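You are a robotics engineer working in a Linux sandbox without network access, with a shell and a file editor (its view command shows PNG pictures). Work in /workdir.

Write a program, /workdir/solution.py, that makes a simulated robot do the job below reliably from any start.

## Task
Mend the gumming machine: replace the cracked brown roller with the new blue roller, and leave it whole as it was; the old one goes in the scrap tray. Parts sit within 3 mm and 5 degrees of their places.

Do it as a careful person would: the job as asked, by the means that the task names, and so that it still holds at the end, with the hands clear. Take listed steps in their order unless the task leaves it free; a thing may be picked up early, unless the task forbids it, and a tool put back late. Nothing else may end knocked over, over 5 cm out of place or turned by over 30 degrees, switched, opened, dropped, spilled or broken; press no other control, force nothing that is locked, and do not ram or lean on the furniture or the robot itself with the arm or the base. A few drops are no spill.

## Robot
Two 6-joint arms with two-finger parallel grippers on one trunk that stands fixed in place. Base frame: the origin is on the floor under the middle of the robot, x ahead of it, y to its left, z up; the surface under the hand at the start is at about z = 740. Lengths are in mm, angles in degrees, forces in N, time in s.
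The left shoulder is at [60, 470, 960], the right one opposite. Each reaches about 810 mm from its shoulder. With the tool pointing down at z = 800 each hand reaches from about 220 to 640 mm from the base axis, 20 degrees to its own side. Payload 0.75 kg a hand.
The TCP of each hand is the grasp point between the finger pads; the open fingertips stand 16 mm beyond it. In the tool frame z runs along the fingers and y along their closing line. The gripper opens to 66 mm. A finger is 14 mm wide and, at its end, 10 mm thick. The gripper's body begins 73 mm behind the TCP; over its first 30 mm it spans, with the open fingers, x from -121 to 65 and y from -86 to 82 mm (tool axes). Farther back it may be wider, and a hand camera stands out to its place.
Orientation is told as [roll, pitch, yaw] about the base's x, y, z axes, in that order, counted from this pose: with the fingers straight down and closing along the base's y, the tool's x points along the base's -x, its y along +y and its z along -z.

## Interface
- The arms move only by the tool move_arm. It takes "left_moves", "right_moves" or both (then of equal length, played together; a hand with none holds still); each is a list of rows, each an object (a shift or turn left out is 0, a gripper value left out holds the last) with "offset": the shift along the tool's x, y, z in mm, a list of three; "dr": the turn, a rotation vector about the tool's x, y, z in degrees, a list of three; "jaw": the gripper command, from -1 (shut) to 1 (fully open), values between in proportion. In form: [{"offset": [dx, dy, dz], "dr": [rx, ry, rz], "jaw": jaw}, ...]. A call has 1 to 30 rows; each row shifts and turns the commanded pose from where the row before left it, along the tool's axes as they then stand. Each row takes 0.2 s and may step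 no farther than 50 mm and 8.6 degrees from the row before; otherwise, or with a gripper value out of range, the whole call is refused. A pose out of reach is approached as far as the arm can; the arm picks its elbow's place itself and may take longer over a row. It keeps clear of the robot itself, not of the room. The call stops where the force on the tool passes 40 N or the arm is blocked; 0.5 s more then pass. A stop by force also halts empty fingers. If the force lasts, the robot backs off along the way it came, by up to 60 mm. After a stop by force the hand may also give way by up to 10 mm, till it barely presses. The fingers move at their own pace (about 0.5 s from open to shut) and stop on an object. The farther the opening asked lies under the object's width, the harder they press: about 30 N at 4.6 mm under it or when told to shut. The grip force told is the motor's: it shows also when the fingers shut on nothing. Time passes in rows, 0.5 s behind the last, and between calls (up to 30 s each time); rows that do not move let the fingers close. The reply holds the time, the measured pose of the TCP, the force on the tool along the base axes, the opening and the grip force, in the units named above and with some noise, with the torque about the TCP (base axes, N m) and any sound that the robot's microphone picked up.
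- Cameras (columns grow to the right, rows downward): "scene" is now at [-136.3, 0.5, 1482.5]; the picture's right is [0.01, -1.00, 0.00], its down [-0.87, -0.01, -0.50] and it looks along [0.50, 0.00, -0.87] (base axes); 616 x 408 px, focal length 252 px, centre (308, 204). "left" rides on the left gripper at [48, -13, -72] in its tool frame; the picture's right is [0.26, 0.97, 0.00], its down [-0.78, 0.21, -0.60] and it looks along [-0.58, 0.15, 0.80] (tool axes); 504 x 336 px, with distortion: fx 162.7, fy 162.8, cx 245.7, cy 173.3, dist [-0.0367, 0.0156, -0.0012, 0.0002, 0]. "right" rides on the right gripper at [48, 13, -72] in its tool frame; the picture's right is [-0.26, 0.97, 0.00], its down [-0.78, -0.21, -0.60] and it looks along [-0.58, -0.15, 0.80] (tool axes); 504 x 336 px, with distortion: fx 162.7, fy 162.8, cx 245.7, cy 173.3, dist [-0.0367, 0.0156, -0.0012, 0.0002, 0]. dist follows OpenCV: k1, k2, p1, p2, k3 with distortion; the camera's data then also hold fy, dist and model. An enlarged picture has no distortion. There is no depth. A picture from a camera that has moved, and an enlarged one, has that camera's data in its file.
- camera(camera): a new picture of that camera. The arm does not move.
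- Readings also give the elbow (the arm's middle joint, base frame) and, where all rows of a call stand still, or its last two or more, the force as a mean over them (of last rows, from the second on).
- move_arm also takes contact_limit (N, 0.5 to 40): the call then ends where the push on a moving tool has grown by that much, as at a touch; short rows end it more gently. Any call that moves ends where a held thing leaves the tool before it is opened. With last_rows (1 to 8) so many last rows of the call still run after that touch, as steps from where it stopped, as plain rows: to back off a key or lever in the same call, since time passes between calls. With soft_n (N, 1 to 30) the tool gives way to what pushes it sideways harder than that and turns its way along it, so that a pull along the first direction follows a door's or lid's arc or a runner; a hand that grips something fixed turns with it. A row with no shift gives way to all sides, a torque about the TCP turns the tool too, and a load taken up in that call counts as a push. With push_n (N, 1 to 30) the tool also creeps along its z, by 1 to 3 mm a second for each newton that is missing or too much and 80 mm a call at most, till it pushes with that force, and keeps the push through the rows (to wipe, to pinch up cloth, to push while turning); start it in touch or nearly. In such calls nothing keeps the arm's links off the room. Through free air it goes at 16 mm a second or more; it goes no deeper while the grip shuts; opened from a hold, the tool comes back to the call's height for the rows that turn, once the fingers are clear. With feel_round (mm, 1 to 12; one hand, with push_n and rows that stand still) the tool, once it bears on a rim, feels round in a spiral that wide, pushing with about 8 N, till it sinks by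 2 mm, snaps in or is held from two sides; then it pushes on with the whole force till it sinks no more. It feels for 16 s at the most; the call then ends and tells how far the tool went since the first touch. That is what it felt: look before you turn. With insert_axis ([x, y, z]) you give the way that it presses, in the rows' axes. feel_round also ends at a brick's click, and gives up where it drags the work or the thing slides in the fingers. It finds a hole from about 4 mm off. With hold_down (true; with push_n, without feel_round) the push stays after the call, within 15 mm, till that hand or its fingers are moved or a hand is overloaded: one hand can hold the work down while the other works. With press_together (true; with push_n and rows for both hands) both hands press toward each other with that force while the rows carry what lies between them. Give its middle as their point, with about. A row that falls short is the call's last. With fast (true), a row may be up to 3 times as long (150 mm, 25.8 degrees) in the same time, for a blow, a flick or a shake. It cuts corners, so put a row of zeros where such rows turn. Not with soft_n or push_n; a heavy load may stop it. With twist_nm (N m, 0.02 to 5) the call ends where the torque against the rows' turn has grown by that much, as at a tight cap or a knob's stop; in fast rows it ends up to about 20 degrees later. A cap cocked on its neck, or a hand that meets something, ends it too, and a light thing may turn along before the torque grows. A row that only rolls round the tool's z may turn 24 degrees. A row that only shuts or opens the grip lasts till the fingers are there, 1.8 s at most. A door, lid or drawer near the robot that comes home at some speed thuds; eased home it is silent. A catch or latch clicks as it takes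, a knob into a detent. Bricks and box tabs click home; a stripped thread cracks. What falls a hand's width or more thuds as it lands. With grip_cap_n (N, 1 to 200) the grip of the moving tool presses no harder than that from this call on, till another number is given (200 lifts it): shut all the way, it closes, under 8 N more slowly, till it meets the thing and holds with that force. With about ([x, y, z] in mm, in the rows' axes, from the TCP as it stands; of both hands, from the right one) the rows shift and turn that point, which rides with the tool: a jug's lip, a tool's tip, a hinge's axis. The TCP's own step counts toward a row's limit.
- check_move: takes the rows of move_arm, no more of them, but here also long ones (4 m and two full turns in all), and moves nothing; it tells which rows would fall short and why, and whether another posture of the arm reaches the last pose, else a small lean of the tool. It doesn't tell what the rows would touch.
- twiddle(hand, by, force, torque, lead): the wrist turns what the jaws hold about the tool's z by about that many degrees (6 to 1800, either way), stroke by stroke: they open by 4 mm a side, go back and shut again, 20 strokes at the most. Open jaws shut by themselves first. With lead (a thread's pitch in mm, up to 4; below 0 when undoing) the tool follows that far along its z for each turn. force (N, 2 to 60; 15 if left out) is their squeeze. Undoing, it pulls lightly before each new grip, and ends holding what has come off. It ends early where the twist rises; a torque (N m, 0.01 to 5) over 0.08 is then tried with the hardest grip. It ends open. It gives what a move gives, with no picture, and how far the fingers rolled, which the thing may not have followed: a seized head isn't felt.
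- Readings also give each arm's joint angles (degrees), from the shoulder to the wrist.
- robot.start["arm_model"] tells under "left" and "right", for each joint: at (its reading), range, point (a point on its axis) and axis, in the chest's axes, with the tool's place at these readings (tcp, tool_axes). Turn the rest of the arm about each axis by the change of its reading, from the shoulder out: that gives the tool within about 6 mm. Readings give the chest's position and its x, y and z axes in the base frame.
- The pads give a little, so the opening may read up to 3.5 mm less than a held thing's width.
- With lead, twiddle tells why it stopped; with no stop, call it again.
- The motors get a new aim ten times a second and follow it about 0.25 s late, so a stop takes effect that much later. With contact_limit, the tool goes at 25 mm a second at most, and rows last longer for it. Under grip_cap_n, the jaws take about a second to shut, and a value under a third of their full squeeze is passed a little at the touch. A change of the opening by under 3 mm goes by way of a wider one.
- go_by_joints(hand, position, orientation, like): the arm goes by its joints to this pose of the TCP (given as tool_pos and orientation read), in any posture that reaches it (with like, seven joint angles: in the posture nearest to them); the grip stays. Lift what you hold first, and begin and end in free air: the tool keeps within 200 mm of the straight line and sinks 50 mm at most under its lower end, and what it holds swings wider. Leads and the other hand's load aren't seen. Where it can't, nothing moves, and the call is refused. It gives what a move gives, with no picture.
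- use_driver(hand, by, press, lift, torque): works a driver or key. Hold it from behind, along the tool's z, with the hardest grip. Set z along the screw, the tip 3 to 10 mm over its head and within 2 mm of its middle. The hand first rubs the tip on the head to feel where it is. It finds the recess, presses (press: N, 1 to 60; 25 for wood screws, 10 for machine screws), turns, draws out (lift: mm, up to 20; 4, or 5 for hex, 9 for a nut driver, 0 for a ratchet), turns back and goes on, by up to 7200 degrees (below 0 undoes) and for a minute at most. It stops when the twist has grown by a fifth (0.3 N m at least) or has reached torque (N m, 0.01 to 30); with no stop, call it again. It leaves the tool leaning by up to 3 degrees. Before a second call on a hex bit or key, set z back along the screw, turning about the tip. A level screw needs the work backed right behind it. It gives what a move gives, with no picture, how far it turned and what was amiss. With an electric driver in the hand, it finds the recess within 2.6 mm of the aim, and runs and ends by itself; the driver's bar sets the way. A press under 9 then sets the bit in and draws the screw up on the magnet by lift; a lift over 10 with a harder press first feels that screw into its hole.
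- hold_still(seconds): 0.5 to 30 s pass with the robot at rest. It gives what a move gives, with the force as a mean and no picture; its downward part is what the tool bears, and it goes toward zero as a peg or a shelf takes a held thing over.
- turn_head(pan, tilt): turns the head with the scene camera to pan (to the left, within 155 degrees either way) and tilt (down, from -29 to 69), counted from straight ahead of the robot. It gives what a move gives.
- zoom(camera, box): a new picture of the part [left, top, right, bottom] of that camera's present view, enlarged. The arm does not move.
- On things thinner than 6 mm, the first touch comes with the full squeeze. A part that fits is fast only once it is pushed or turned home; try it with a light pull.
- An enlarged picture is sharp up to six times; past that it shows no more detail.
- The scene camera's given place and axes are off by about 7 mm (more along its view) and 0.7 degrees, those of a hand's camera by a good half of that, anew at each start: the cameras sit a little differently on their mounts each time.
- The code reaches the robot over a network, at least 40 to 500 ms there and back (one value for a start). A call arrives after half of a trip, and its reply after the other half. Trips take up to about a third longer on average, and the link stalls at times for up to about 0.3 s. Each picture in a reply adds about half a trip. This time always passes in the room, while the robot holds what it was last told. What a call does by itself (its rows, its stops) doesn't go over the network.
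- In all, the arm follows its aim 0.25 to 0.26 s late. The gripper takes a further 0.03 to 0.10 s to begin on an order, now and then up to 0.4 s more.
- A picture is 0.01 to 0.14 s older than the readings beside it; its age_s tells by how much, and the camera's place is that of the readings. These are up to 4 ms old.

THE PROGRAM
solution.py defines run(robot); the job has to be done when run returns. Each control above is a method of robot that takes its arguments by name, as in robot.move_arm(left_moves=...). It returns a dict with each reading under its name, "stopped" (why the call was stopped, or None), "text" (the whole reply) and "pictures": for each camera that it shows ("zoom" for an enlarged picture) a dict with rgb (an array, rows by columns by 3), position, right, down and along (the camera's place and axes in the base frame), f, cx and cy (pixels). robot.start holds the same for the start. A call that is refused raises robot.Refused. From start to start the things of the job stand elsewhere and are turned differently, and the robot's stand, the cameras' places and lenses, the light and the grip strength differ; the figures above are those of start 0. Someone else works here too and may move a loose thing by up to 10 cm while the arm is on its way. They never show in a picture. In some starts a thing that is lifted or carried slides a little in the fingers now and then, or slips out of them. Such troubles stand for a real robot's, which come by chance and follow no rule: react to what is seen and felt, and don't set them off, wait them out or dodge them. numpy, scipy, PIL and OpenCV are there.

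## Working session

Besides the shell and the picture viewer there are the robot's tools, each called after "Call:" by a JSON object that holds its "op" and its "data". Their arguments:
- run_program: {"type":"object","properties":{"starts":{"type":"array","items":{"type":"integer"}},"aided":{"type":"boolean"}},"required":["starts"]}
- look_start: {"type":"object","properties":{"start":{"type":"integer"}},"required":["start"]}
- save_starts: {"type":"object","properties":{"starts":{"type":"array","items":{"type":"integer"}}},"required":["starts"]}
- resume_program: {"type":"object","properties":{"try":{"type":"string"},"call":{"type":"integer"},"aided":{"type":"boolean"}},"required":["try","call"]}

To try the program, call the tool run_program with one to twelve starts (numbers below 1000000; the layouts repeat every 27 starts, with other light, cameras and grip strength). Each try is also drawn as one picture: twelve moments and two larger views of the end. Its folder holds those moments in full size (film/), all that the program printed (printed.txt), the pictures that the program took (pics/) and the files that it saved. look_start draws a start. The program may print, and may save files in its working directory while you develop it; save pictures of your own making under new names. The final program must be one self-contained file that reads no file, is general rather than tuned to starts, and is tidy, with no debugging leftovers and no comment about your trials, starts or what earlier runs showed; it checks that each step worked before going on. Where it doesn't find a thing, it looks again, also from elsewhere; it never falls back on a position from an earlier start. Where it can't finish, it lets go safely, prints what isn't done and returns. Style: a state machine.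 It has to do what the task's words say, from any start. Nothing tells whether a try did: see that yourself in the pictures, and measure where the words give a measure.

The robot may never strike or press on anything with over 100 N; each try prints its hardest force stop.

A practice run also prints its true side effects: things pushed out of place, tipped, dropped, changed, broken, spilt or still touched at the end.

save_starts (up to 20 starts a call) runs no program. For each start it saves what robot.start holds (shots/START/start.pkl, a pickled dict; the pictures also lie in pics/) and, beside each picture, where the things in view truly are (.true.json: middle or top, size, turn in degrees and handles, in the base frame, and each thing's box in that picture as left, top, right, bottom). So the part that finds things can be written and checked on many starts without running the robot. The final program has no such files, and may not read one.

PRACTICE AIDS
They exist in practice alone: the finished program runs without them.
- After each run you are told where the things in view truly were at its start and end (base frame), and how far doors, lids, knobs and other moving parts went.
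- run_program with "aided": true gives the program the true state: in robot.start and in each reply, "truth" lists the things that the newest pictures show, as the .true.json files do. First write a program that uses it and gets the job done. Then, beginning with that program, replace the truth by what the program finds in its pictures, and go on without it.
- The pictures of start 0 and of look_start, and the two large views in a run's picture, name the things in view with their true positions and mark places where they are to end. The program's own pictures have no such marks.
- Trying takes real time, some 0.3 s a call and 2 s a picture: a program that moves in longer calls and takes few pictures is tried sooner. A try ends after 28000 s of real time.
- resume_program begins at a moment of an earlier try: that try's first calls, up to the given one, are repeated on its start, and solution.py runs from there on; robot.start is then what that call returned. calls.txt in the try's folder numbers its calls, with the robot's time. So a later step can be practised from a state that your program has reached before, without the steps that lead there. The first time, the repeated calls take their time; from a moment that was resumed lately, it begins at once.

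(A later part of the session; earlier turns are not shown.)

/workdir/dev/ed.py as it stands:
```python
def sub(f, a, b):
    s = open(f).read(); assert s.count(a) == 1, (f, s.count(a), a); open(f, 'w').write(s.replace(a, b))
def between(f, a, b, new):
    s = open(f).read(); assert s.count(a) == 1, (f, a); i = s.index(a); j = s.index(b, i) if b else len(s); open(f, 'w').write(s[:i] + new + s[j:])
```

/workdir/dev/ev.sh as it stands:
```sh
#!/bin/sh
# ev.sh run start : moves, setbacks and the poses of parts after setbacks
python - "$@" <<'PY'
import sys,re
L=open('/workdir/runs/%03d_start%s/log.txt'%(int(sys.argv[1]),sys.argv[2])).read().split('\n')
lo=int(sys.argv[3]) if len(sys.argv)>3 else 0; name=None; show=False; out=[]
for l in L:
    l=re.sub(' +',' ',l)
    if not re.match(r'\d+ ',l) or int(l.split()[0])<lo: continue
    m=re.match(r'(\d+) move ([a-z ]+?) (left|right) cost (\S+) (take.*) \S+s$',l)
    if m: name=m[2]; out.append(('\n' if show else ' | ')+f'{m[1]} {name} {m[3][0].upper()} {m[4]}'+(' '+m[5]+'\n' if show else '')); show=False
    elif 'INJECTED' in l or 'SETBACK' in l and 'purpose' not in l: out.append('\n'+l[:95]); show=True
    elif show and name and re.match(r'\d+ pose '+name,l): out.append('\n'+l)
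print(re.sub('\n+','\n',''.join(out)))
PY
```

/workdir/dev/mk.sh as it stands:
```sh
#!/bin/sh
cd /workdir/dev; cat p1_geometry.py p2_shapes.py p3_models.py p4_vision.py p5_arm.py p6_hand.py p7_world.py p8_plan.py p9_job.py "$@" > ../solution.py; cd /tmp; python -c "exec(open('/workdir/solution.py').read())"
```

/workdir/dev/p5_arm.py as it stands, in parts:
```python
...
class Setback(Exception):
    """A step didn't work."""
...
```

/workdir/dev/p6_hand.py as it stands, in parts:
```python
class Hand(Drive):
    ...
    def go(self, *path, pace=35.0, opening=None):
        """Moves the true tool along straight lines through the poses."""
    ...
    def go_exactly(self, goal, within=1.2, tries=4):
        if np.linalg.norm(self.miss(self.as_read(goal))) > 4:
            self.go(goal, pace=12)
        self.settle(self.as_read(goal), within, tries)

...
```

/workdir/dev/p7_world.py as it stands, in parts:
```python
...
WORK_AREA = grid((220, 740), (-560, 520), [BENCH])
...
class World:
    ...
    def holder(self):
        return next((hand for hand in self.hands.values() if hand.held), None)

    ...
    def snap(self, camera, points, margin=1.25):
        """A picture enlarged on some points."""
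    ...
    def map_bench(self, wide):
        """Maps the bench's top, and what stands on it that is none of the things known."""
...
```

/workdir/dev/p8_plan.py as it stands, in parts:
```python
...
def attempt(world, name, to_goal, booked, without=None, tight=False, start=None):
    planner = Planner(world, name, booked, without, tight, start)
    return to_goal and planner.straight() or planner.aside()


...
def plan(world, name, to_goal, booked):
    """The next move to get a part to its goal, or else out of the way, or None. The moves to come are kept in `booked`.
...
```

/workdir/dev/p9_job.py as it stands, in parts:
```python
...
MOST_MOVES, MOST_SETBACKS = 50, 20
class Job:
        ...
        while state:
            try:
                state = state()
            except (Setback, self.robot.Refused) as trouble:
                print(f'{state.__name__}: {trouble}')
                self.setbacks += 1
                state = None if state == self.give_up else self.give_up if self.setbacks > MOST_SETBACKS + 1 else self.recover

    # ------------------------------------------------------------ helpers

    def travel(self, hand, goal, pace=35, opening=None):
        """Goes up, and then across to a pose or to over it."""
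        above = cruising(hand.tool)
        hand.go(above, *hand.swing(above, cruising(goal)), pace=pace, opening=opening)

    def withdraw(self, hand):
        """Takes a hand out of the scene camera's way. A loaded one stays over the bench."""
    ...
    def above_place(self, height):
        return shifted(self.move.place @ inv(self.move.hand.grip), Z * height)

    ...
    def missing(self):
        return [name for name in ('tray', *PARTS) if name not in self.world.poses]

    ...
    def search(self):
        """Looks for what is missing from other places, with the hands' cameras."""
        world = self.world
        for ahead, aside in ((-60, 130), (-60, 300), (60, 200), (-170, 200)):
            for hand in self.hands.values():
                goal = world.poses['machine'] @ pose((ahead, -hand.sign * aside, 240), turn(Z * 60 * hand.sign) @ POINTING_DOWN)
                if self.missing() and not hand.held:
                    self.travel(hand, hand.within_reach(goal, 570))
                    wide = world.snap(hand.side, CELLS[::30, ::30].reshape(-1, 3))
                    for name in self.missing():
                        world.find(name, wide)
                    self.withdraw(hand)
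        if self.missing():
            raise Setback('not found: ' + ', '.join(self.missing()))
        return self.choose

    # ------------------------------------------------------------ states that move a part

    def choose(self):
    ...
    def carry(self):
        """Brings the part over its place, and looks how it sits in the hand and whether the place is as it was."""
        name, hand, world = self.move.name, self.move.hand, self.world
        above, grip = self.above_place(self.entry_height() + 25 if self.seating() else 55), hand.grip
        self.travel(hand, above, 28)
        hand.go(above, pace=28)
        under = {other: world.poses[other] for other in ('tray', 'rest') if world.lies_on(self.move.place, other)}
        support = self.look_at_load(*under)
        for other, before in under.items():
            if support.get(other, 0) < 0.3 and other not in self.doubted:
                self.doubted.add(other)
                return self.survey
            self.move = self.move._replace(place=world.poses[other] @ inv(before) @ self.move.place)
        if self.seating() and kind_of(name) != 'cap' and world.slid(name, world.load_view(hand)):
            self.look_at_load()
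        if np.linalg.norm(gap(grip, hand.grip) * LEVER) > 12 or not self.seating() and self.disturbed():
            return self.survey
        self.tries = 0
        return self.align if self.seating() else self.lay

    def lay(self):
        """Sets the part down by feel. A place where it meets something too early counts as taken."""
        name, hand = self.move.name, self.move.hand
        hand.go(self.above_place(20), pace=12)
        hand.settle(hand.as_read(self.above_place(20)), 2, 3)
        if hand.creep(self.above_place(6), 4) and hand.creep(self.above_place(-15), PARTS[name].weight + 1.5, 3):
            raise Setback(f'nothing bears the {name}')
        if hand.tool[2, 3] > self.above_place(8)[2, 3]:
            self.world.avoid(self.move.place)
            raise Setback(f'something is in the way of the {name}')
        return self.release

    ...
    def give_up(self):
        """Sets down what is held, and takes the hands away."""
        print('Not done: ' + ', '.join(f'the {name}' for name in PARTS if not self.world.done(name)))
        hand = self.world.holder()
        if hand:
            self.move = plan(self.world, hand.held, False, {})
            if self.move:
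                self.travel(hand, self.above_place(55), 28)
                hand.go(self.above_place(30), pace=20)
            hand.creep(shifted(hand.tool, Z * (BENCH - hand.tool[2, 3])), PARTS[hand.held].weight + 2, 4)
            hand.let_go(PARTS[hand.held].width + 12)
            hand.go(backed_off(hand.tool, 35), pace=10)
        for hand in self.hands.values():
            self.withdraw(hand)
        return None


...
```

```bash
cd /workdir/dev; python - <<'E'
from ed import *
f='p9_job.py'
sub(f,"""        hand.go(above, pace=28)
""","""        hand.go(above, pace=10)
""")
sub(f,"hand.go(self.above_place(30), pace=20)","hand.go(self.above_place(30), pace=10)")
sub(f,"hand.go(self.above_place(20), pace=12)","hand.go(self.above_place(20), pace=10)")
sub('p6_hand.py',"self.go(goal, pace=12)","self.go(goal, pace=10)")
sub(f,"""        if self.missing():
            raise Setback('not found: ' + ', '.join(self.missing()))
        return self.choose
""","""        if self.missing():
            raise Setback('not found: ' + ', '.join(self.missing()), 5)
        if not world.holder():
            world.map_bench(world.snap('scene', WORK_AREA, 1))
        return self.choose
""")
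E
grep -n "Setback" p5_arm.py p9_job.py | head -30; cd ../runs; for r in 015 016 017 018 019 020 021 022; do for d in ${r}_start*; do [ -f $d/log.txt ] && echo -n "$(grep -cE '^[0-9]+ INSERT \(.pipe' $d/log.txt)/$(grep -cE '^[0-9]+ INSERT \(.(left|right) cap' $d/log.txt)/$(grep -cE '^[0-9]+ INSERT \(.(blue|steel)' $d/log.txt) "; done; echo; done
```

```text
p5_arm.py:14:class Setback(Exception):
p5_arm.py:105:                raise Setback(reply['stopped'])
p9_job.py:24:            except (Setback, self.robot.Refused) as trouble:
p9_job.py:49:            raise Setback(f"the {self.move.name} isn't between the fingers")
p9_job.py:101:                raise Setback(f"the {hand.side} camera doesn't make out its fingers and the machine")
p9_job.py:140:            raise Setback('not found: ' + ', '.join(self.missing()), 5)
p9_job.py:162:            raise Setback(f'no way is free to go on with the {name}')
p9_job.py:181:                raise Setback(f"the {name} isn't where it was")
p9_job.py:210:            raise Setback(f"the {name} doesn't come free")
p9_job.py:241:            raise Setback(f'nothing bears the {name}')
p9_job.py:244:            raise Setback(f'something is in the way of the {name}')
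p9_job.py:282:            raise Setback(f"the {name} doesn't go in")
0/0/0 0/0/0 0/0/0 0/0/0 0/0/0 0/0/0 0/0/0 0/0/0 0/0/0 0/0/0 
0/0/0 0/0/0 0/0/0 0/0/0 0/0/0 0/0/0 
1/2/2 3/0/2 
1/5/2 2/2/2 1/1/2 1/2/2 1/7/2 1/3/2 1/2/2 1/2/2 
1/2/3 1/2/2 1/2/2 1/2/2 0/0/1 0/0/0 4/2/2 0/0/0 1/2/2 1/2/2 1/2/2 1/0/2 
1/1/2 2/2/2 1/2/2 2/2/2 1/0/2 1/2/2 0/0/0 1/16/2 
1/2/2 1/2/2 1/2/2 1/2/2 1/2/2 1/2/2 1/0/3 1/0/2 
0/0/0 0/0/0 1/2/2 1/2/2 4/0/2 1/2/2 1/2/2 1/0/2 
```

```bash
cd /workdir/runs; grep -l Traceback 0{15,16,17,18,19,20,21,22}_start*/log.txt | while read f; do echo $f; tail -4 $f | cut -c1-160; done; cd ../dev; python - <<'E'
from ed import *
f='p9_job.py'
sub(f,"""            raise Setback('not found: ' + ', '.join(self.missing()), 5)
""","""            self.setbacks += MOST_SETBACKS // 4     # A whole search in vain weighs more than other setbacks.
            raise Setback('not found: ' + ', '.join(self.missing()))
""")
between(f,"            except (Setback, self.robot.Refused) as trouble:","    # ------------------------------------------------------------ helpers","""            except (Setback, self.robot.Refused, np.linalg.LinAlgError) as trouble:
                print(f'{state.__name__}: {trouble}')
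                self.setbacks += 1
                if state == self.give_up:
                    return
                state = self.give_up if state == self.recover and self.setbacks > MOST_SETBACKS else self.recover

""")
sub(f,"""            self.move = plan(self.world, hand.held, False, {})
""","""            self.move = 'tray' in self.world.poses and attempt(self.world, hand.held, False, {})
""")
E
./mk.sh devlog.py guards.py; cat guards.py
```

```text
016_start11/log.txt
    self.put_in = [other for other in self.put_in if other != name] + [name] * self.seating()
                                                                      ~~~~~~~^~~~~~~~~~~~~~~~
TypeError: can't multiply sequence by non-int of type 'numpy.bool'

016_start12/log.txt
    self.put_in = [other for other in self.put_in if other != name] + [name] * self.seating()
                                                                      ~~~~~~~^~~~~~~~~~~~~~~~
TypeError: can't multiply sequence by non-int of type 'numpy.bool'

016_start13/log.txt
    self.put_in = [other for other in self.put_in if other != name] + [name] * self.seating()
                                                                      ~~~~~~~^~~~~~~~~~~~~~~~
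TypeError: can't multiply sequence by non-int of type 'numpy.bool'

016_start14/log.txt
    self.put_in = [other for other in self.put_in if other != name] + [name] * self.seating()
                                                                      ~~~~~~~^~~~~~~~~~~~~~~~
TypeError: can't multiply sequence by non-int of type 'numpy.bool'

016_start15/log.txt
    self.put_in = [other for other in self.put_in if other != name] + [name] * self.seating()
                                                                      ~~~~~~~^~~~~~~~~~~~~~~~
TypeError: can't multiply sequence by non-int of type 'numpy.bool'

016_start2/log.txt
    self.put_in = [other for other in self.put_in if other != name] + [name] * self.seating()
                                                                      ~~~~~~~^~~~~~~~~~~~~~~~
TypeError: can't multiply sequence by non-int of type 'numpy.bool'

MOST_MOVES, MOST_SETBACKS = 20, 4
```

```bash
cd /workdir/dev; ./mk.sh devlog.py
```

```text
(no output)
```

Call:
{"op": "run_program", "data": {"starts": [55,56,57,58,59,60,61,62,63,64,65,66], "aided": true}}

```text
start 55: the program ran to its end; ended at 755 s after 527 calls; force stops 0; side effects: none; picture: runs/023_start55/film.png
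truly, at the start (base frame, mm): new blue roller middle [370.0, 186.0, 759.0], turned -96.0 degrees; steel roller middle [452.0, 45.0, 819.0], turned -90.0 degrees; gum pipe middle [452.0, 45.0, 853.0], turned -90.0 degrees; keeper cap middle [452.0, 150.0, 874.0], turned -90.0 degrees; keeper cap middle [452.0, -60.0, 874.0], turned -90.0 degrees; cracked brown roller middle [452.0, 45.0, 786.0], turned -90.0 degrees; scrap top [462.0, -211.0, 744.0], turned -102.0 degrees; scrap tray middle [462.0, -211.0, 757.0], turned -102.0 degrees; test plate middle [377.0, -433.0, 749.0], turned -90.0 degrees
truly, at the end (base frame, mm): new blue roller middle [452.0, 45.0, 786.0], turned -90.0 degrees; steel roller middle [452.0, 45.0, 818.0], turned -90.0 degrees; gum pipe middle [452.0, 46.0, 853.0], turned -90.0 degrees; keeper cap middle [452.0, 150.0, 874.0], turned -90.0 degrees; keeper cap middle [452.0, -60.0, 874.0], turned -90.0 degrees; cracked brown roller middle [464.0, -199.0, 762.0], turned 168.0 degrees; scrap top [465.0, -209.0, 744.0], turned -102.0 degrees; test plate middle [377.0, -433.0, 749.0], turned -90.0 degrees; roller rest middle [470.0, 353.0, 750.0], turned -96.0 degrees; head clamp bar middle [502.0, -433.0, 746.0], turned -90.0 degrees; tail clamp bar middle [557.0, -455.0, 747.0], turned -90.0 degrees
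The machine is whole again with the blue roller in it, and the brown one is in the scrap tray.
calls 527 cpu 170

start 56: the program ran to its end; ended at 1037 s after 578 calls; force stops 0; side effects: none; picture: runs/023_start56/film.png
truly, at the start (base frame, mm): new blue roller middle [388.0, 254.0, 770.0], turned -106.0 degrees; steel roller middle [452.0, -55.0, 819.0], turned -90.0 degrees; gum pipe middle [452.0, -55.0, 853.0], turned -90.0 degrees; keeper cap middle [452.0, 50.0, 874.0], turned -90.0 degrees; keeper cap middle [452.0, -160.0, 874.0], turned -90.0 degrees; cracked brown roller middle [452.0, -55.0, 786.0], turned -90.0 degrees; scrap top [426.0, -293.0, 744.0], turned -91.0 degrees; roller rest middle [460.0, 232.0, 750.0], turned -106.0 degrees; scrap tray middle [426.0, -293.0, 757.0], turned -91.0 degrees; test plate middle [377.0, -533.0, 749.0], turned -90.0 degrees; leaflet middle [747.0, 53.0, 873.0], turned -86.0 degrees
truly, at the end (base frame, mm): new blue roller middle [452.0, -55.0, 786.0], turned -90.0 degrees; steel roller middle [452.0, -55.0, 819.0], turned -90.0 degrees; gum pipe middle [452.0, -54.0, 853.0], turned -90.0 degrees; keeper cap middle [452.0, 50.0, 874.0], turned -89.0 degrees; keeper cap middle [452.0, -160.0, 874.0], turned -90.0 degrees; cracked brown roller middle [425.0, -282.0, 762.0], turned 179.0 degrees; scrap top [427.0, -293.0, 744.0], turned -91.0 degrees; test plate middle [377.0, -533.0, 749.0], turned -90.0 degrees; scrap tray middle [427.0, -293.0, 757.0], turned -91.0 degrees; head clamp bar middle [502.0, -533.0, 746.0], turned -90.0 degrees
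The machine is whole again with the blue roller in it, and the brown one is in the scrap tray.
calls 578 cpu 205

start 57: the program ran to its end; ended at 748 s after 520 calls; force stops 0; side effects: none; picture: runs/023_start57/film.png
truly, at the start (base frame, mm): new blue roller middle [400.0, 180.0, 767.0], turned 27.0 degrees; steel roller middle [452.0, -105.0, 819.0], turned -90.0 degrees; gum pipe middle [452.0, -105.0, 853.0], turned -90.0 degrees; keeper cap middle [452.0, 0.0, 874.0], turned -90.0 degrees; keeper cap middle [452.0, -210.0, 874.0], turned -90.0 degrees; cracked brown roller middle [452.0, -105.0, 786.0], turned -90.0 degrees; scrap top [442.0, -386.0, 744.0], turned -92.0 degrees; roller rest middle [463.0, 178.0, 750.0], turned -79.0 degrees; scrap tray middle [442.0, -386.0, 757.0], turned -92.0 degrees
truly, at the end (base frame, mm): new blue roller middle [453.0, -106.0, 786.0], turned 90.0 degrees; steel roller middle [452.0, -104.0, 818.0], turned -90.0 degrees; gum pipe middle [452.0, -104.0, 853.0], turned -90.0 degrees; keeper cap middle [452.0, 0.0, 874.0], turned -90.0 degrees; keeper cap middle [452.0, -210.0, 874.0], turned -90.0 degrees; cracked brown roller middle [439.0, -385.0, 762.0], turned 178.0 degrees; scrap top [443.0, -386.0, 744.0], turned -92.0 degrees; test plate middle [377.0, -583.0, 749.0], turned -90.0 degrees; scrap tray middle [443.0, -386.0, 757.0], turned -92.0 degrees; head clamp bar middle [502.0, -583.0, 746.0], turned -90.0 degrees
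The machine is whole again with the blue roller in it, and the brown one is in the scrap tray.
calls 520 cpu 186

start 58: the program ran to its end; ended at 832 s after 583 calls; force stops 0; side effects: none; picture: runs/023_start58/film.png
truly, at the start (base frame, mm): new blue roller middle [360.0, 60.0, 758.0], turned 78.0 degrees; steel roller middle [452.0, -55.0, 819.0], turned -90.0 degrees; gum pipe middle [452.0, -55.0, 853.0], turned -90.0 degrees; keeper cap middle [452.0, 50.0, 874.0], turned -90.0 degrees; keeper cap middle [452.0, -160.0, 874.0], turned -90.0 degrees; cracked brown roller middle [452.0, -55.0, 786.0], turned -90.0 degrees; scrap top [552.0, -324.0, 744.0], turned -89.0 degrees; roller rest middle [423.0, 267.0, 750.0], turned -75.0 degrees; scrap tray middle [552.0, -324.0, 757.0], turned -89.0 degrees; leaflet middle [741.0, 43.0, 873.0], turned -80.0 degrees; test plate middle [377.0, -533.0, 749.0], turned -90.0 degrees
truly, at the end (base frame, mm): new blue roller middle [451.0, -56.0, 786.0], turned -90.0 degrees; steel roller middle [452.0, -56.0, 818.0], turned -90.0 degrees; gum pipe middle [452.0, -55.0, 853.0], turned -90.0 degrees; keeper cap middle [452.0, 50.0, 874.0], turned -90.0 degrees; keeper cap middle [452.0, -160.0, 874.0], turned -90.0 degrees; cracked brown roller middle [550.0, -312.0, 762.0], turned -180.0 degrees; scrap top [554.0, -323.0, 744.0], turned -89.0 degrees; test plate middle [377.0, -533.0, 749.0], turned -90.0 degrees; head clamp bar middle [502.0, -533.0, 746.0], turned -90.0 degrees; roller rest middle [423.0, 266.0, 750.0], turned -75.0 degrees
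The machine is whole again with the blue roller in it, and the brown one is in the scrap tray.
calls 583 cpu 180

start 59: the program ran to its end; ended at 817 s after 522 calls; force stops 0; side effects: none; picture: runs/023_start59/film.png
truly, at the start (base frame, mm): new blue roller middle [327.0, 170.0, 766.0], turned 96.0 degrees; steel roller middle [452.0, -55.0, 819.0], turned -90.0 degrees; gum pipe middle [452.0, -55.0, 853.0], turned -90.0 degrees; keeper cap middle [452.0, 50.0, 874.0], turned -90.0 degrees; keeper cap middle [452.0, -160.0, 874.0], turned -90.0 degrees; cracked brown roller middle [452.0, -55.0, 786.0], turned -90.0 degrees; scrap top [506.0, -305.0, 744.0], turned -89.0 degrees; roller rest middle [399.0, 278.0, 750.0], turned -91.0 degrees; scrap tray middle [506.0, -305.0, 757.0], turned -89.0 degrees; leaflet middle [688.0, 50.0, 873.0], turned -81.0 degrees; test plate middle [377.0, -533.0, 749.0], turned -90.0 degrees
truly, at the end (base frame, mm): new blue roller middle [452.0, -55.0, 786.0], turned 90.0 degrees; steel roller middle [452.0, -54.0, 818.0], turned -90.0 degrees; gum pipe middle [452.0, -55.0, 853.0], turned -90.0 degrees; keeper cap middle [452.0, 50.0, 874.0], turned -90.0 degrees; keeper cap middle [452.0, -160.0, 874.0], turned -90.0 degrees; cracked brown roller middle [503.0, -295.0, 762.0], turned -179.0 degrees; scrap top [507.0, -305.0, 744.0], turned -89.0 degrees; test plate middle [377.0, -533.0, 749.0], turned -90.0 degrees; roller rest middle [398.0, 278.0, 750.0], turned -91.0 degrees; head clamp bar middle [502.0, -533.0, 746.0], turned -90.0 degrees; scrap tray middle [507.0, -305.0, 757.0], turned -89.0 degrees
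The machine is whole again with the blue roller in it, and the brown one is in the scrap tray.
calls 522 cpu 184

start 60: the program ran to its end; ended at 931 s after 668 calls; force stops 0; side effects: none; picture: runs/023_start60/film.png
truly, at the start (base frame, mm): new blue roller middle [363.0, 107.0, 758.0], turned -107.0 degrees; steel roller middle [452.0, -5.0, 819.0], turned -90.0 degrees; gum pipe middle [452.0, -5.0, 853.0], turned -90.0 degrees; keeper cap middle [452.0, 100.0, 874.0], turned -90.0 degrees; keeper cap middle [452.0, -110.0, 874.0], turned -90.0 degrees; cracked brown roller middle [452.0, -5.0, 786.0], turned -90.0 degrees; scrap top [446.0, -234.0, 744.0], turned -96.0 degrees; roller rest middle [423.0, 299.0, 750.0], turned -83.0 degrees; scrap tray middle [446.0, -234.0, 757.0], turned -96.0 degrees
truly, at the end (base frame, mm): new blue roller middle [452.0, -6.0, 786.0], turned 90.0 degrees; steel roller middle [452.0, -6.0, 819.0], turned -90.0 degrees; gum pipe middle [452.0, -5.0, 853.0], turned -90.0 degrees; keeper cap middle [452.0, 100.0, 874.0], turned -90.0 degrees; keeper cap middle [452.0, -110.0, 874.0], turned -90.0 degrees; cracked brown roller middle [444.0, -232.0, 762.0], turned 174.0 degrees; scrap top [448.0, -233.0, 744.0], turned -96.0 degrees; test plate middle [377.0, -483.0, 749.0], turned -90.0 degrees; roller rest middle [424.0, 299.0, 750.0], turned -83.0 degrees; head clamp bar middle [502.0, -483.0, 746.0], turned -90.0 degrees; scrap tray middle [448.0, -233.0, 757.0], turned -96.0 degrees; tail clamp bar middle [557.0, -505.0, 747.0], turned -90.0 degrees
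reach: the pipe isn't where it was
The machine is whole again with the blue roller in it, and the brown one is in the scrap tray.
calls 668 cpu 229

start 61: the program ran to its end; ended at 1095 s after 625 calls; force stops 0; side effects: none; picture: runs/023_start61/film.png
truly, at the start (base frame, mm): new blue roller middle [328.0, 79.0, 758.0], turned -72.0 degrees; steel roller middle [452.0, -55.0, 819.0], turned -90.0 degrees; gum pipe middle [452.0, -55.0, 853.0], turned -90.0 degrees; keeper cap middle [452.0, 50.0, 874.0], turned -90.0 degrees; keeper cap middle [452.0, -160.0, 874.0], turned -90.0 degrees; cracked brown roller middle [452.0, -55.0, 786.0], turned -90.0 degrees; scrap top [475.0, -286.0, 744.0], turned -83.0 degrees; scrap tray middle [475.0, -286.0, 757.0], turned -83.0 degrees; roller rest middle [465.0, 181.0, 750.0], turned -97.0 degrees; test plate middle [377.0, -533.0, 749.0], turned -90.0 degrees; head clamp bar middle [502.0, -533.0, 746.0], turned -90.0 degrees
truly, at the end (base frame, mm): new blue roller middle [452.0, -56.0, 786.0], turned -90.0 degrees; steel roller middle [453.0, -54.0, 818.0], turned -90.0 degrees; gum pipe middle [452.0, -55.0, 853.0], turned -90.0 degrees; keeper cap middle [452.0, 50.0, 874.0], turned -90.0 degrees; keeper cap middle [452.0, -160.0, 874.0], turned -90.0 degrees; cracked brown roller middle [472.0, -279.0, 762.0], turned -173.0 degrees; scrap top [475.0, -286.0, 744.0], turned -83.0 degrees; test plate middle [377.0, -533.0, 749.0], turned -90.0 degrees; head clamp bar middle [502.0, -533.0, 746.0], turned -90.0 degrees; scrap tray middle [475.0, -286.0, 757.0], turned -83.0 degrees
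The machine is whole again with the blue roller in it, and the brown one is in the scrap tray.
calls 625 cpu 219

start 62: the program ran to its end; ended at 1011 s after 569 calls; force stops 0; side effects: none; picture: runs/023_start62/film.png
truly, at the start (base frame, mm): new blue roller middle [351.0, 90.0, 758.0], turned 107.0 degrees; steel roller middle [452.0, 45.0, 819.0], turned -90.0 degrees; gum pipe middle [452.0, 45.0, 853.0], turned -90.0 degrees; keeper cap middle [452.0, 150.0, 874.0], turned -90.0 degrees; keeper cap middle [452.0, -60.0, 874.0], turned -90.0 degrees; cracked brown roller middle [452.0, 45.0, 786.0], turned -90.0 degrees; scrap top [416.0, -224.0, 744.0], turned -92.0 degrees; roller rest middle [437.0, 373.0, 750.0], turned -80.0 degrees; scrap tray middle [416.0, -224.0, 757.0], turned -92.0 degrees
truly, at the end (base frame, mm): new blue roller middle [452.0, 45.0, 786.0], turned 90.0 degrees; steel roller middle [452.0, 46.0, 818.0], turned -90.0 degrees; gum pipe middle [452.0, 45.0, 853.0], turned -90.0 degrees; keeper cap middle [452.0, 150.0, 874.0], turned -89.0 degrees; keeper cap middle [452.0, -60.0, 874.0], turned -90.0 degrees; cracked brown roller middle [419.0, -226.0, 762.0], turned -2.0 degrees; scrap top [416.0, -223.0, 744.0], turned -92.0 degrees; test plate middle [377.0, -433.0, 749.0], turned -90.0 degrees; roller rest middle [438.0, 373.0, 750.0], turned -80.0 degrees; head clamp bar middle [502.0, -433.0, 746.0], turned -90.0 degrees; scrap tray middle [416.0, -223.0, 757.0], turned -92.0 degrees; tail clamp bar middle [557.0, -455.0, 747.0], turned -90.0 degrees
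The machine is whole again with the blue roller in it, and the brown one is in the scrap tray.
calls 569 cpu 204

start 63: the program ran to its end; ended at 778 s after 521 calls; force stops 0; side effects: none; picture: runs/023_start63/film.png
truly, at the start (base frame, mm): new blue roller middle [425.0, 198.0, 767.0], turned -18.0 degrees; steel roller middle [452.0, -55.0, 819.0], turned -90.0 degrees; gum pipe middle [452.0, -55.0, 853.0], turned -90.0 degrees; keeper cap middle [452.0, 50.0, 874.0], turned -90.0 degrees; keeper cap middle [452.0, -160.0, 874.0], turned -90.0 degrees; cracked brown roller middle [452.0, -55.0, 786.0], turned -90.0 degrees; scrap top [517.0, -299.0, 744.0], turned -107.0 degrees; roller rest middle [446.0, 228.0, 750.0], turned -108.0 degrees; scrap tray middle [517.0, -299.0, 757.0], turned -107.0 degrees; leaflet middle [756.0, 42.0, 873.0], turned -92.0 degrees
truly, at the end (base frame, mm): new blue roller middle [452.0, -56.0, 786.0], turned -90.0 degrees; steel roller middle [452.0, -54.0, 818.0], turned -90.0 degrees; gum pipe middle [452.0, -55.0, 853.0], turned -90.0 degrees; keeper cap middle [452.0, 50.0, 874.0], turned -90.0 degrees; keeper cap middle [452.0, -160.0, 874.0], turned -90.0 degrees; cracked brown roller middle [519.0, -287.0, 762.0], turned 163.0 degrees; scrap top [518.0, -299.0, 744.0], turned -107.0 degrees; test plate middle [377.0, -533.0, 749.0], turned -90.0 degrees; head clamp bar middle [502.0, -533.0, 746.0], turned -90.0 degrees; scrap tray middle [518.0, -299.0, 757.0], turned -107.0 degrees
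The machine is whole again with the blue roller in it, and the brown one is in the scrap tray.
calls 521 cpu 200

start 64: the program ran to its end; ended at 1032 s after 540 calls; force stops 0; side effects: none; picture: runs/023_start64/film.png
truly, at the start (base frame, mm): new blue roller middle [397.0, 302.0, 767.0], turned -15.0 degrees; steel roller middle [452.0, -5.0, 819.0], turned -90.0 degrees; gum pipe middle [452.0, -5.0, 853.0], turned -90.0 degrees; keeper cap middle [452.0, 100.0, 874.0], turned -90.0 degrees; keeper cap middle [452.0, -110.0, 874.0], turned -90.0 degrees; cracked brown roller middle [452.0, -5.0, 786.0], turned -90.0 degrees; scrap top [492.0, -292.0, 744.0], turned -87.0 degrees; scrap tray middle [492.0, -292.0, 757.0], turned -87.0 degrees; roller rest middle [433.0, 293.0, 750.0], turned -112.0 degrees; leaflet middle [695.0, 55.0, 873.0], turned -92.0 degrees
truly, at the end (base frame, mm): new blue roller middle [451.0, -6.0, 786.0], turned -90.0 degrees; steel roller middle [452.0, -6.0, 818.0], turned -90.0 degrees; gum pipe middle [452.0, -4.0, 853.0], turned -90.0 degrees; keeper cap middle [452.0, 100.0, 874.0], turned -90.0 degrees; keeper cap middle [452.0, -110.0, 874.0], turned -90.0 degrees; cracked brown roller middle [491.0, -290.0, 762.0], turned -177.0 degrees; scrap top [493.0, -291.0, 744.0], turned -87.0 degrees; test plate middle [377.0, -483.0, 749.0], turned -90.0 degrees; roller rest middle [433.0, 293.0, 750.0], turned -112.0 degrees; head clamp bar middle [502.0, -483.0, 746.0], turned -90.0 degrees; scrap tray middle [493.0, -291.0, 757.0], turned -87.0 degrees; tail clamp bar middle [557.0, -505.0, 747.0], turned -90.0 degrees
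The machine is whole again with the blue roller in it, and the brown one is in the scrap tray.
calls 540 cpu 209

start 65: the program ran to its end; ended at 1150 s after 637 calls; force stops 0; side effects: none; picture: runs/023_start65/film.png
truly, at the start (base frame, mm): new blue roller middle [469.0, 263.0, 767.0], turned -11.0 degrees; steel roller middle [452.0, -55.0, 819.0], turned -90.0 degrees; gum pipe middle [452.0, -55.0, 853.0], turned -90.0 degrees; keeper cap middle [452.0, 50.0, 874.0], turned -90.0 degrees; keeper cap middle [452.0, -160.0, 874.0], turned -90.0 degrees; cracked brown roller middle [452.0, -55.0, 786.0], turned -90.0 degrees; scrap top [430.0, -303.0, 744.0], turned -82.0 degrees; roller rest middle [448.0, 261.0, 750.0], turned -97.0 degrees; scrap tray middle [430.0, -303.0, 757.0], turned -82.0 degrees
truly, at the end (base frame, mm): new blue roller middle [452.0, -55.0, 786.0], turned -90.0 degrees; steel roller middle [452.0, -54.0, 818.0], turned -90.0 degrees; gum pipe middle [452.0, -54.0, 853.0], turned -90.0 degrees; keeper cap middle [452.0, 50.0, 874.0], turned -90.0 degrees; keeper cap middle [452.0, -160.0, 874.0], turned -90.0 degrees; cracked brown roller middle [425.0, -292.0, 762.0], turned -172.0 degrees; scrap top [430.0, -303.0, 744.0], turned -82.0 degrees; test plate middle [377.0, -533.0, 749.0], turned -90.0 degrees; scrap tray middle [430.0, -303.0, 757.0], turned -82.0 degrees; head clamp bar middle [502.0, -533.0, 746.0], turned -90.0 degrees; roller rest middle [448.0, 261.0, 750.0], turned -97.0 degrees; tail clamp bar middle [557.0, -555.0, 747.0], turned -90.0 degrees
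reach: the right cap isn't where it was
The machine is whole again with the blue roller in it, and the brown one is in the scrap tray.
calls 637 cpu 270

start 66: the program ran to its end; ended at 1072 s after 690 calls; force stops 0; side effects: none; picture: runs/023_start66/film.png
truly, at the start (base frame, mm): new blue roller middle [472.0, 117.0, 758.0], turned -180.0 degrees; steel roller middle [452.0, -55.0, 819.0], turned -90.0 degrees; gum pipe middle [452.0, -55.0, 853.0], turned -90.0 degrees; keeper cap middle [452.0, 50.0, 874.0], turned -90.0 degrees; keeper cap middle [452.0, -160.0, 874.0], turned -90.0 degrees; cracked brown roller middle [452.0, -55.0, 786.0], turned -90.0 degrees; scrap top [427.0, -281.0, 744.0], turned -100.0 degrees; scrap tray middle [427.0, -281.0, 757.0], turned -100.0 degrees; roller rest middle [510.0, 267.0, 750.0], turned -87.0 degrees
truly, at the end (base frame, mm): new blue roller middle [452.0, -54.0, 786.0], turned 90.0 degrees; steel roller middle [452.0, -54.0, 818.0], turned 90.0 degrees; gum pipe middle [452.0, -55.0, 853.0], turned -90.0 degrees; keeper cap middle [452.0, 50.0, 874.0], turned -90.0 degrees; keeper cap middle [452.0, -160.0, 874.0], turned -90.0 degrees; cracked brown roller middle [426.0, -268.0, 762.0], turned 170.0 degrees; scrap top [428.0, -281.0, 744.0], turned -100.0 degrees; test plate middle [377.0, -533.0, 749.0], turned -90.0 degrees; scrap tray middle [428.0, -281.0, 757.0], turned -100.0 degrees; head clamp bar middle [502.0, -533.0, 746.0], turned -90.0 degrees
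The machine is whole again with the blue roller in it, and the brown one is in the scrap tray.
calls 690 cpu 202
```

```bash
cd /workdir/dev; for s in 55 56 57 58 59 60 61 62 63 64 65 66; do echo -n "$s: "; ./ev.sh 23 $s | tr '\n' ' ' | sed -E 's/take \[[^]]*\] put \[[^]]*\]//g' | cut -c1-520; d=../runs/023_start$s; echo "   ins $(grep -cE '^[0-9]+ INSERT \(.pipe' $d/log.txt)/$(grep -cE '^[0-9]+ INSERT \(.(left|right) cap' $d/log.txt)/$(grep -cE '^[0-9]+ INSERT \(.(blue|steel)' $d/log.txt) $(grep -E ' SLID' $d/log.txt) heard: $(grep HEARD $d/log.txt | cut -d' ' -f3- | sort | uniq -c | tr '\n' ';' | tr -s ' ' | cut -c1-200)"; done
```

```text
55:  | 18 left cap L 3.8 | 53 right cap R 2.5 | 94 pipe L 4.9 | 134 steel roller L 3.1 | 188 brown roller R 4.4 | 251 blue roller L 6.6 | 320 steel roller L 2.1 | 385 pipe L 1.8 | 443 left cap L 0.2 | 487 right cap R 0.6 
   ins 1/2/2  heard:  2 pop; 2 snap;
56:  | 18 left cap L 2.1 | 56 right cap R 1.4 | 90 pipe R 4.1 | 132 steel roller L 13.5 | 183 brown roller R 2.3 | 242 blue roller L 3.9 | 332 steel roller L 8.0 | 412 pipe R 2.0 | 461 left cap L 0.8 | 537 right cap R 0.0 
   ins 1/2/2  heard:  2 pop; 2 snap;
57:  | 18 left cap L 3.5 | 53 right cap R 3.4 | 91 pipe R 8.1 | 129 steel roller R 9.8 | 179 brown roller R 2.4 | 233 blue roller L 9.6 | 309 steel roller R 2.1 | 366 pipe R 2.6 | 416 left cap L 0.9 | 481 right cap R 0.6 
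   ins 1/2/2  heard:  2 pop; 2 snap;
58:  | 18 left cap L 2.9 | 55 right cap R 2.8 | 90 pipe R 4.9 | 131 steel roller L 6.8 | 185 brown roller R 2.0 | 248 blue roller L 7.1 | 292 blue roller L 4.1 | 363 steel roller L 8.4 | 431 pipe R 2.3 | 481 left cap L 1.2 | 530 right cap R 0.6 
   ins 1/2/2  heard:  2 pop; 2 snap;
59:  | 18 left cap L 2.3 | 56 right cap R 2.1 | 94 pipe R 4.0 | 135 steel roller R 15.2 | 187 brown roller R 1.6 | 250 blue roller L 4.4 | 324 steel roller R 2.9 | 380 pipe R 1.7 | 438 left cap L 1.0 | 478 right cap R 0.0 
   ins 1/2/2  heard:  1 pop; 2 snap;
60:  | 18 left cap L 2.8 | 52 right cap R 1.6 | 91 pipe R 9.1 | 131 steel roller L 4.6 | 186 brown roller R 3.7 | 250 blue roller L 16.2 | 318 steel roller L 4.8 | 402 pipe L 3.1 409 SETBACK the pipe isn't where it was 417 pose pipe [-87.8 4.7 8.6] 0.4 err[ 0.2 -0.3 -0.4 -0. ] 417 pipe R 4.7   | 566 left cap L 0.9 | 625 right cap R 0.1 
   ins 1/2/2  heard:  2 pop; 2 snap;
61:  | 18 left cap L 3.4 | 56 right cap R 1.4 | 93 pipe R 6.2 | 137 steel roller R 18.3 | 188 brown roller R 1.8 | 253 blue roller R 6.5 | 392 steel roller R 3.5 | 461 pipe R 1.8 | 470 pipe R 2.4 | 531 left cap L 0.7 | 588 right cap R 0.0 
   ins 1/2/2 470 SLID pipe [ 0.  93.1  0. ] err[-0.1  0.5 -0.7  0.4] heard:  2 pop; 2 snap;
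62:  | 18 left cap L 2.2 | 58 right cap R 1.5 | 94 pipe L 6.2 | 134 steel roller L 2.9 | 164 steel roller L 3.6 | 185 brown roller R 5.0 | 254 blue roller R 6.4 | 332 steel roller L 2.0 | 398 pipe L 2.3 | 468 left cap L 0.3 | 523 right cap R 0.8 
   ins 1/2/2  heard:  2 pop; 2 snap;
63:  | 18 left cap L 1.8 | 58 right cap R 2.6 | 94 pipe R 6.3 | 132 steel roller R 10.9 | 186 brown roller R 1.4 | 242 blue roller L 9.4 | 319 steel roller R 2.3 | 392 pipe R 2.4 | 438 left cap L 0.3 | 480 right cap R 0.4 
   ins 1/2/2  heard:  2 pop; 2 snap;
64:  | 18 left cap L 1.5 | 54 right cap R 2.7 | 90 pipe R 7.1 | 128 steel roller L 16.0 | 173 brown roller R 3.8 | 237 blue roller L 5.1 | 302 steel roller L 9.1 | 306 steel roller L 8.0 | 400 pipe R 3.3 | 456 left cap L 0.4 | 495 right cap R 0.2 
   ins 1/2/2  heard:  2 pop; 2 snap;
65:  | 18 left cap L 1.5 | 57 right cap R 2.1 | 97 pipe R 6.2 | 125 pipe R 8.6 | 145 steel roller R 10.1 | 194 brown roller R 2.7 | 254 blue roller L 5.9 | 331 steel roller R 6.0 | 335 steel roller R 4.9 | 360 steel roller R 0.8 | 409 pipe R 1.8 | 422 pipe R 2.5 | 517 left cap L 0.3 | 578 right cap R 0.0 585 SETBACK the right cap isn't where it was 593 pose right cap [ 86.3 -332.9 12. ] -2.5 err[-0.7 -0.9 0. -0.6] 593 right cap R 0.0   
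   ins 2/2/2  heard:  2 pop; 2 snap;
66:  | 18 left cap L 3.3 | 55 right cap R 1.4 | 93 pipe R 7.7 | 120 pipe R 10.4 | 140 steel roller R 10.2 | 190 brown roller R 2.3 | 246 blue roller L 16.6 | 286 blue roller L 3.5 | 369 steel roller R 2.5 | 375 steel roller R 7.8 | 522 pipe R 2.1 | 599 left cap L 0.6 | 650 right cap R 2.7 
   ins 1/2/2  heard:  2 pop; 2 snap;
```

View /workdir/runs/023_start66/film.png

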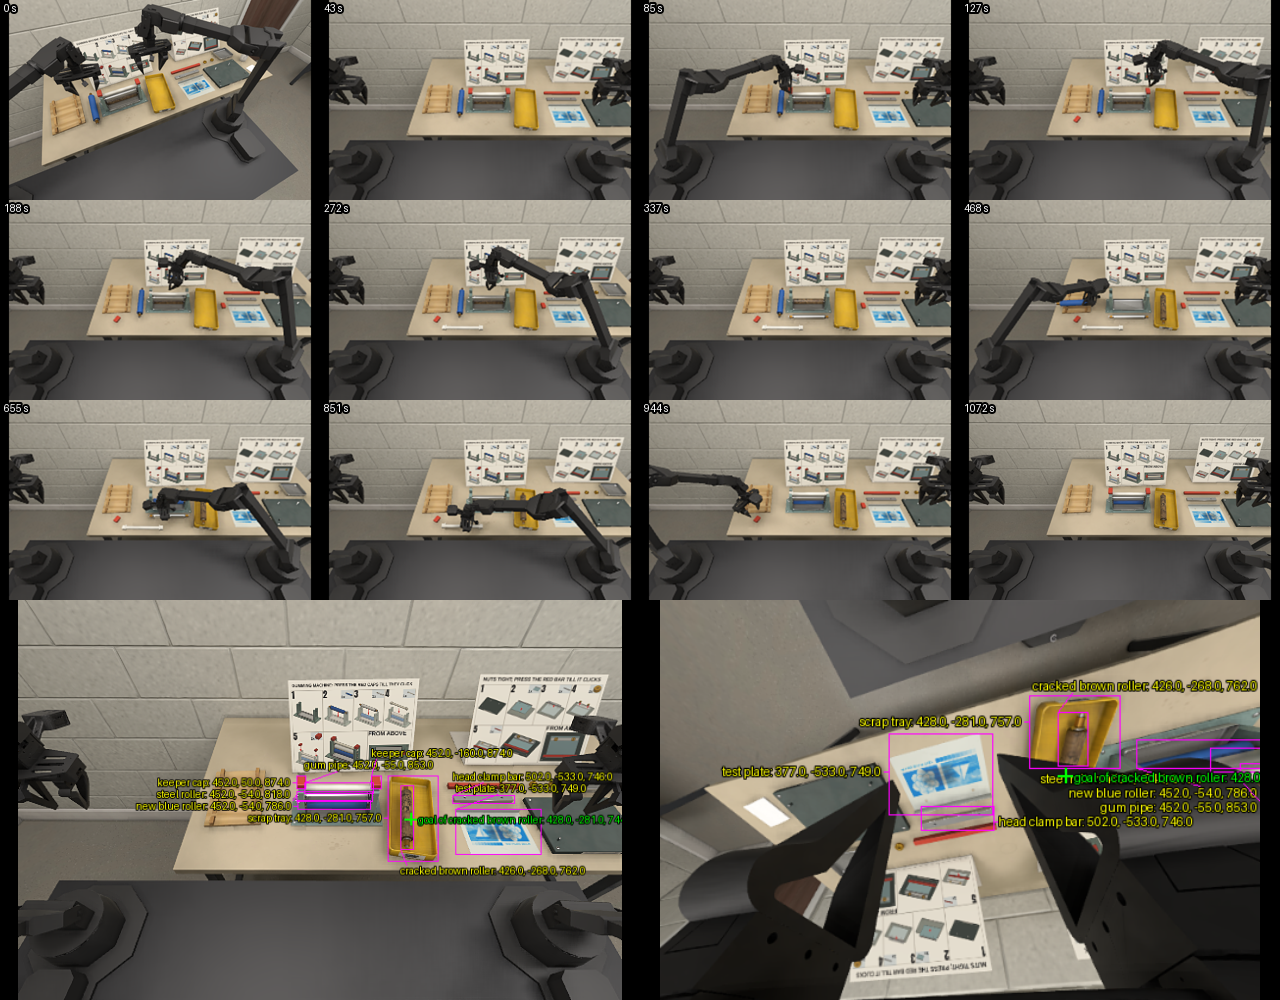

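```bash
cd /workdir/dev; cat p2_shapes.py; ./mk.sh; cd ..; wc solution.py; awk 'length>130' solution.py | wc -l; awk 'length>120' solution.py | wc -l; awk '{print length}' solution.py | sort -n | tail -3; cat > /workdir/dev/lint.py <<'E'
import ast,re,collections
src=open('/workdir/solution.py').read(); t=ast.parse(src)
loads=collections.Counter(); 
for n in ast.walk(t):
    if isinstance(n,ast.Name) and isinstance(n.ctx,ast.Load): loads[n.id]+=1
    if isinstance(n,ast.Attribute) and isinstance(n.ctx,ast.Load): loads['.'+n.attr]+=1
for n in ast.walk(t):
    if isinstance(n,(ast.FunctionDef,ast.ClassDef)) and not loads[n.name] and not loads['.'+n.name] and not n.name.startswith('__'): print('unused def',n.name)
    if isinstance(n,ast.Attribute) and isinstance(n.ctx,ast.Store) and not loads['.'+n.attr]: print('unused attr',n.attr,n.lineno)
    if isinstance(n,ast.alias) and not loads[(n.asname or n.name).split('.')[0]]: print('unused import',n.name)
    if isinstance(n,ast.FunctionDef):
        st={m.id for m in ast.walk(n) if isinstance(m,ast.Name) and isinstance(m.ctx,ast.Store)}|{a.arg for a in n.args.args}
        ld={m.id for m in ast.walk(n) if isinstance(m,ast.Name) and isinstance(m.ctx,ast.Load)}
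        if st-ld-{'_','self'}: print('unused local',n.name,st-ld-{'_','self'})
        top={m.name for m in t.body if isinstance(m,(ast.FunctionDef,ast.ClassDef))}
        if st&top: print('shadows',n.name,st&top)
for n in t.body:
    if isinstance(n,ast.Assign):
        for m in ast.walk(n.targets[0]):
            if isinstance(m,ast.Name) and not loads[m.id] and not loads['.'+m.id]: print('unused const',m.id)
print('no docstring:',[n.name for n in ast.walk(t) if isinstance(n,(ast.FunctionDef,ast.ClassDef)) and not ast.get_docstring(n) and n.end_lineno-n.lineno>7 and n.name!='__init__'])
E
python dev/lint.py
```

```text
# ---------------------------------------------------------------- shapes

class Solid:
    """A convex piece of one material: its bounding planes, and its edges as
    (end, end, rounding, normal of one face, normal of the other, faces meet in a visible crease)."""

    def __init__(self, material, normals, offsets, edges, corners):
        self.material, self.edges, self.corners = material, edges, np.array(corners, float)
        self.normals, self.offsets = np.array(normals, float), np.array(offsets, float)


def loft(material, low, high, rounding=0.0):
    """The convex solid between two outlines with the same number of corners."""
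    low, high = np.array(low, float), np.array(high, float)
    count, middle = len(low), (low.mean(0) + high.mean(0)) / 2
    anchors = np.vstack([low, low[0], high[0]])
    normals = unit(np.vstack([np.cross(np.roll(low, -1, 0) - low, high - low),
                              *[np.cross(ring[1] - ring[0], ring[2] - ring[1]) for ring in (low, high)]]))
    normals *= np.sign(np.sum(normals * (anchors - middle), 1, keepdims=True))
    offsets = np.sum(normals * anchors, 1)

    def corner(side, end):
        faces = [(side - 1) % count, side % count, count + end]
        return np.linalg.solve(normals[faces], offsets[faces] - rounding)

    edges = []
    for i in range(count):
        edges.append((corner(i, 0), corner(i, 1), rounding, normals[i], normals[(i - 1) % count], True))
        edges += [(corner(i, end), corner(i + 1, end), rounding, normals[i], normals[count + end], True)
                  for end in (0, 1)]
    if rounding:
        bevels = unit([edge[3] + edge[4] for edge in edges])
        normals, offsets = [*normals, *bevels], [*offsets, *(np.sum(bevels * [edge[0] for edge in edges], 1) + rounding)]
    return Solid(material, normals, offsets, edges, [*low, *high])


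def prism(material, outline, y0, y1, rounding=0.0):
    """A convex outline in x and z, drawn out along y."""
    return loft(material, *[[(x, y, z) for x, z in outline] for y in (y0, y1)], rounding)


def box(material, x0, x1, y0, y1, z0, z1, rounding=0.0):
    return prism(material, [(x0, z0), (x1, z0), (x1, z1), (x0, z1)], y0, y1, rounding)


def cylinder(material, radius, y0, y1, rounding=0.0):
    """A cylinder round the y axis."""
    y0, y1 = sorted((y0, y1))
    angles = np.arange(16) * np.pi / 8
    spokes = np.c_[np.cos(angles), 0 * angles, np.sin(angles)]
    edges = [(Y * (y0 + 2), Y * (y1 - 2), radius, side * Y, 0 * Y, False) for side in (1, -1)]
    for a, b in zip(spokes, np.roll(spokes, -1, 0)):
        reach = (radius - rounding) * 1.015
        for y, face in ((y0 + rounding, -Y), (y1 - rounding, Y)):
            edges.append((a * reach + Y * y, b * reach + Y * y, rounding, unit(a + b), face, False))
    return Solid(material, [*spokes, -Y, Y], [*[radius * 0.985] * 16, -y0, y1], edges,
                 [*(spokes * radius + Y * y0), *(spokes * radius + Y * y1)])


class Shape:
    """Solids that move as one, with points spread along their edges."""

    def __init__(self, solids, spacing=5.0):
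        self.solids = solids
        self.corners = np.vstack([s.corners for s in solids])
        rows, self.material = [], []
        for solid in solids:
            for a, b, rounding, n1, n2, crease in solid.edges:
                length = np.linalg.norm(b - a)
                count = int(np.ceil(length / spacing))
                for t in (np.arange(count) + 0.5) / count:
                    rows.append([*(a + t * (b - a)), *unit(b - a), *n1, *n2, rounding, length / count, crease])
                    self.material.append(solid.material)
        rows = np.array(rows).reshape(-1, 15)
        self.point, self.tangent, self.n1, self.n2 = np.split(rows[:, :12], 4, 1)
        self.rounding, self.length, self.crease = rows[:, 12], rows[:, 13], rows[:, 14] > 0
        self.material = np.array(self.material)
        self.seam = np.zeros(len(rows), bool)
        for solid in solids:
            def inside(a, b):
                return np.all((self.point + 0.2 * (a * self.n1 + b * self.n2)) @ solid.normals.T < solid.offsets, 1)
            self.seam |= (self.material == solid.material) & self.crease & (inside(1, -1) | inside(-1, 1)) & ~inside(1, 1)

    def outline(self, eye):
        """Edge points as they show from the eye: which ones, where, their outward direction, and
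        whether they lie on the solid's outline (else on a crease)."""
        sight = eye - self.point
        round_ = ~self.n2.any(1)
        across = unit(np.cross(self.tangent, sight))
        toward = sight - self.tangent * np.sum(sight * self.tangent, 1, keepdims=True)
        front1, front2 = np.sum(self.n1 * sight, 1) > 0, np.sum(self.n2 * sight, 1) > 0
        rim = round_ | (front1 != front2)
        side = np.where(round_, self.n1[:, 1], np.sum(across * (self.n1 + self.n2), 1))
        across *= np.where(side < 0, -1, 1)[:, None]
        sine = np.minimum(self.rounding / np.linalg.norm(toward, axis=1), 0.99)[:, None]
        bulge = np.where(rim[:, None], across * np.sqrt(1 - sine ** 2) + unit(toward) * sine, unit(self.n1 + self.n2))
        shown = np.flatnonzero((rim | (front1 & front2 & self.crease)) & ~self.seam)
        return shown, (self.point + bulge * self.rounding[:, None])[shown], across[shown], rim[shown]

    def hits(self, eye, rays):
        """For each ray from the eye: how far along it the shape is met (inf if not), and the material there."""
        nearest, material = np.full(len(rays), np.inf), np.full(len(rays), '', 'U8')
        for solid in self.solids:
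            rate = rays @ solid.normals.T
            rate[np.abs(rate) < 1e-9] = 1e-9
            t = (solid.offsets - solid.normals @ eye) / rate
            enter, leave = np.where(rate < 0, t, -np.inf).max(1), np.where(rate > 0, t, np.inf).min(1)
            met = (enter < leave) & (enter > 0) & (enter < nearest)
            nearest[met], material[met] = enter[met], solid.material
        return nearest, material
  1950  12770 104317 solution.py
20
75
140
144
146
shadows turn {'rotvec'}
shadows __init__ {'run', 'gap'}
shadows rough_scores {'gap'}
shadows evidence {'run'}
shadows stances {'gap'}
unused attr sets 575
unused attr quality 588
unused attr force 673
no docstring: ['machine', 'tray', 'Kinematics', 'search_colours', 'search_edges', 'refine', 'run', 'prepare', 'grasp', 'lift', 'release', 'place']
```

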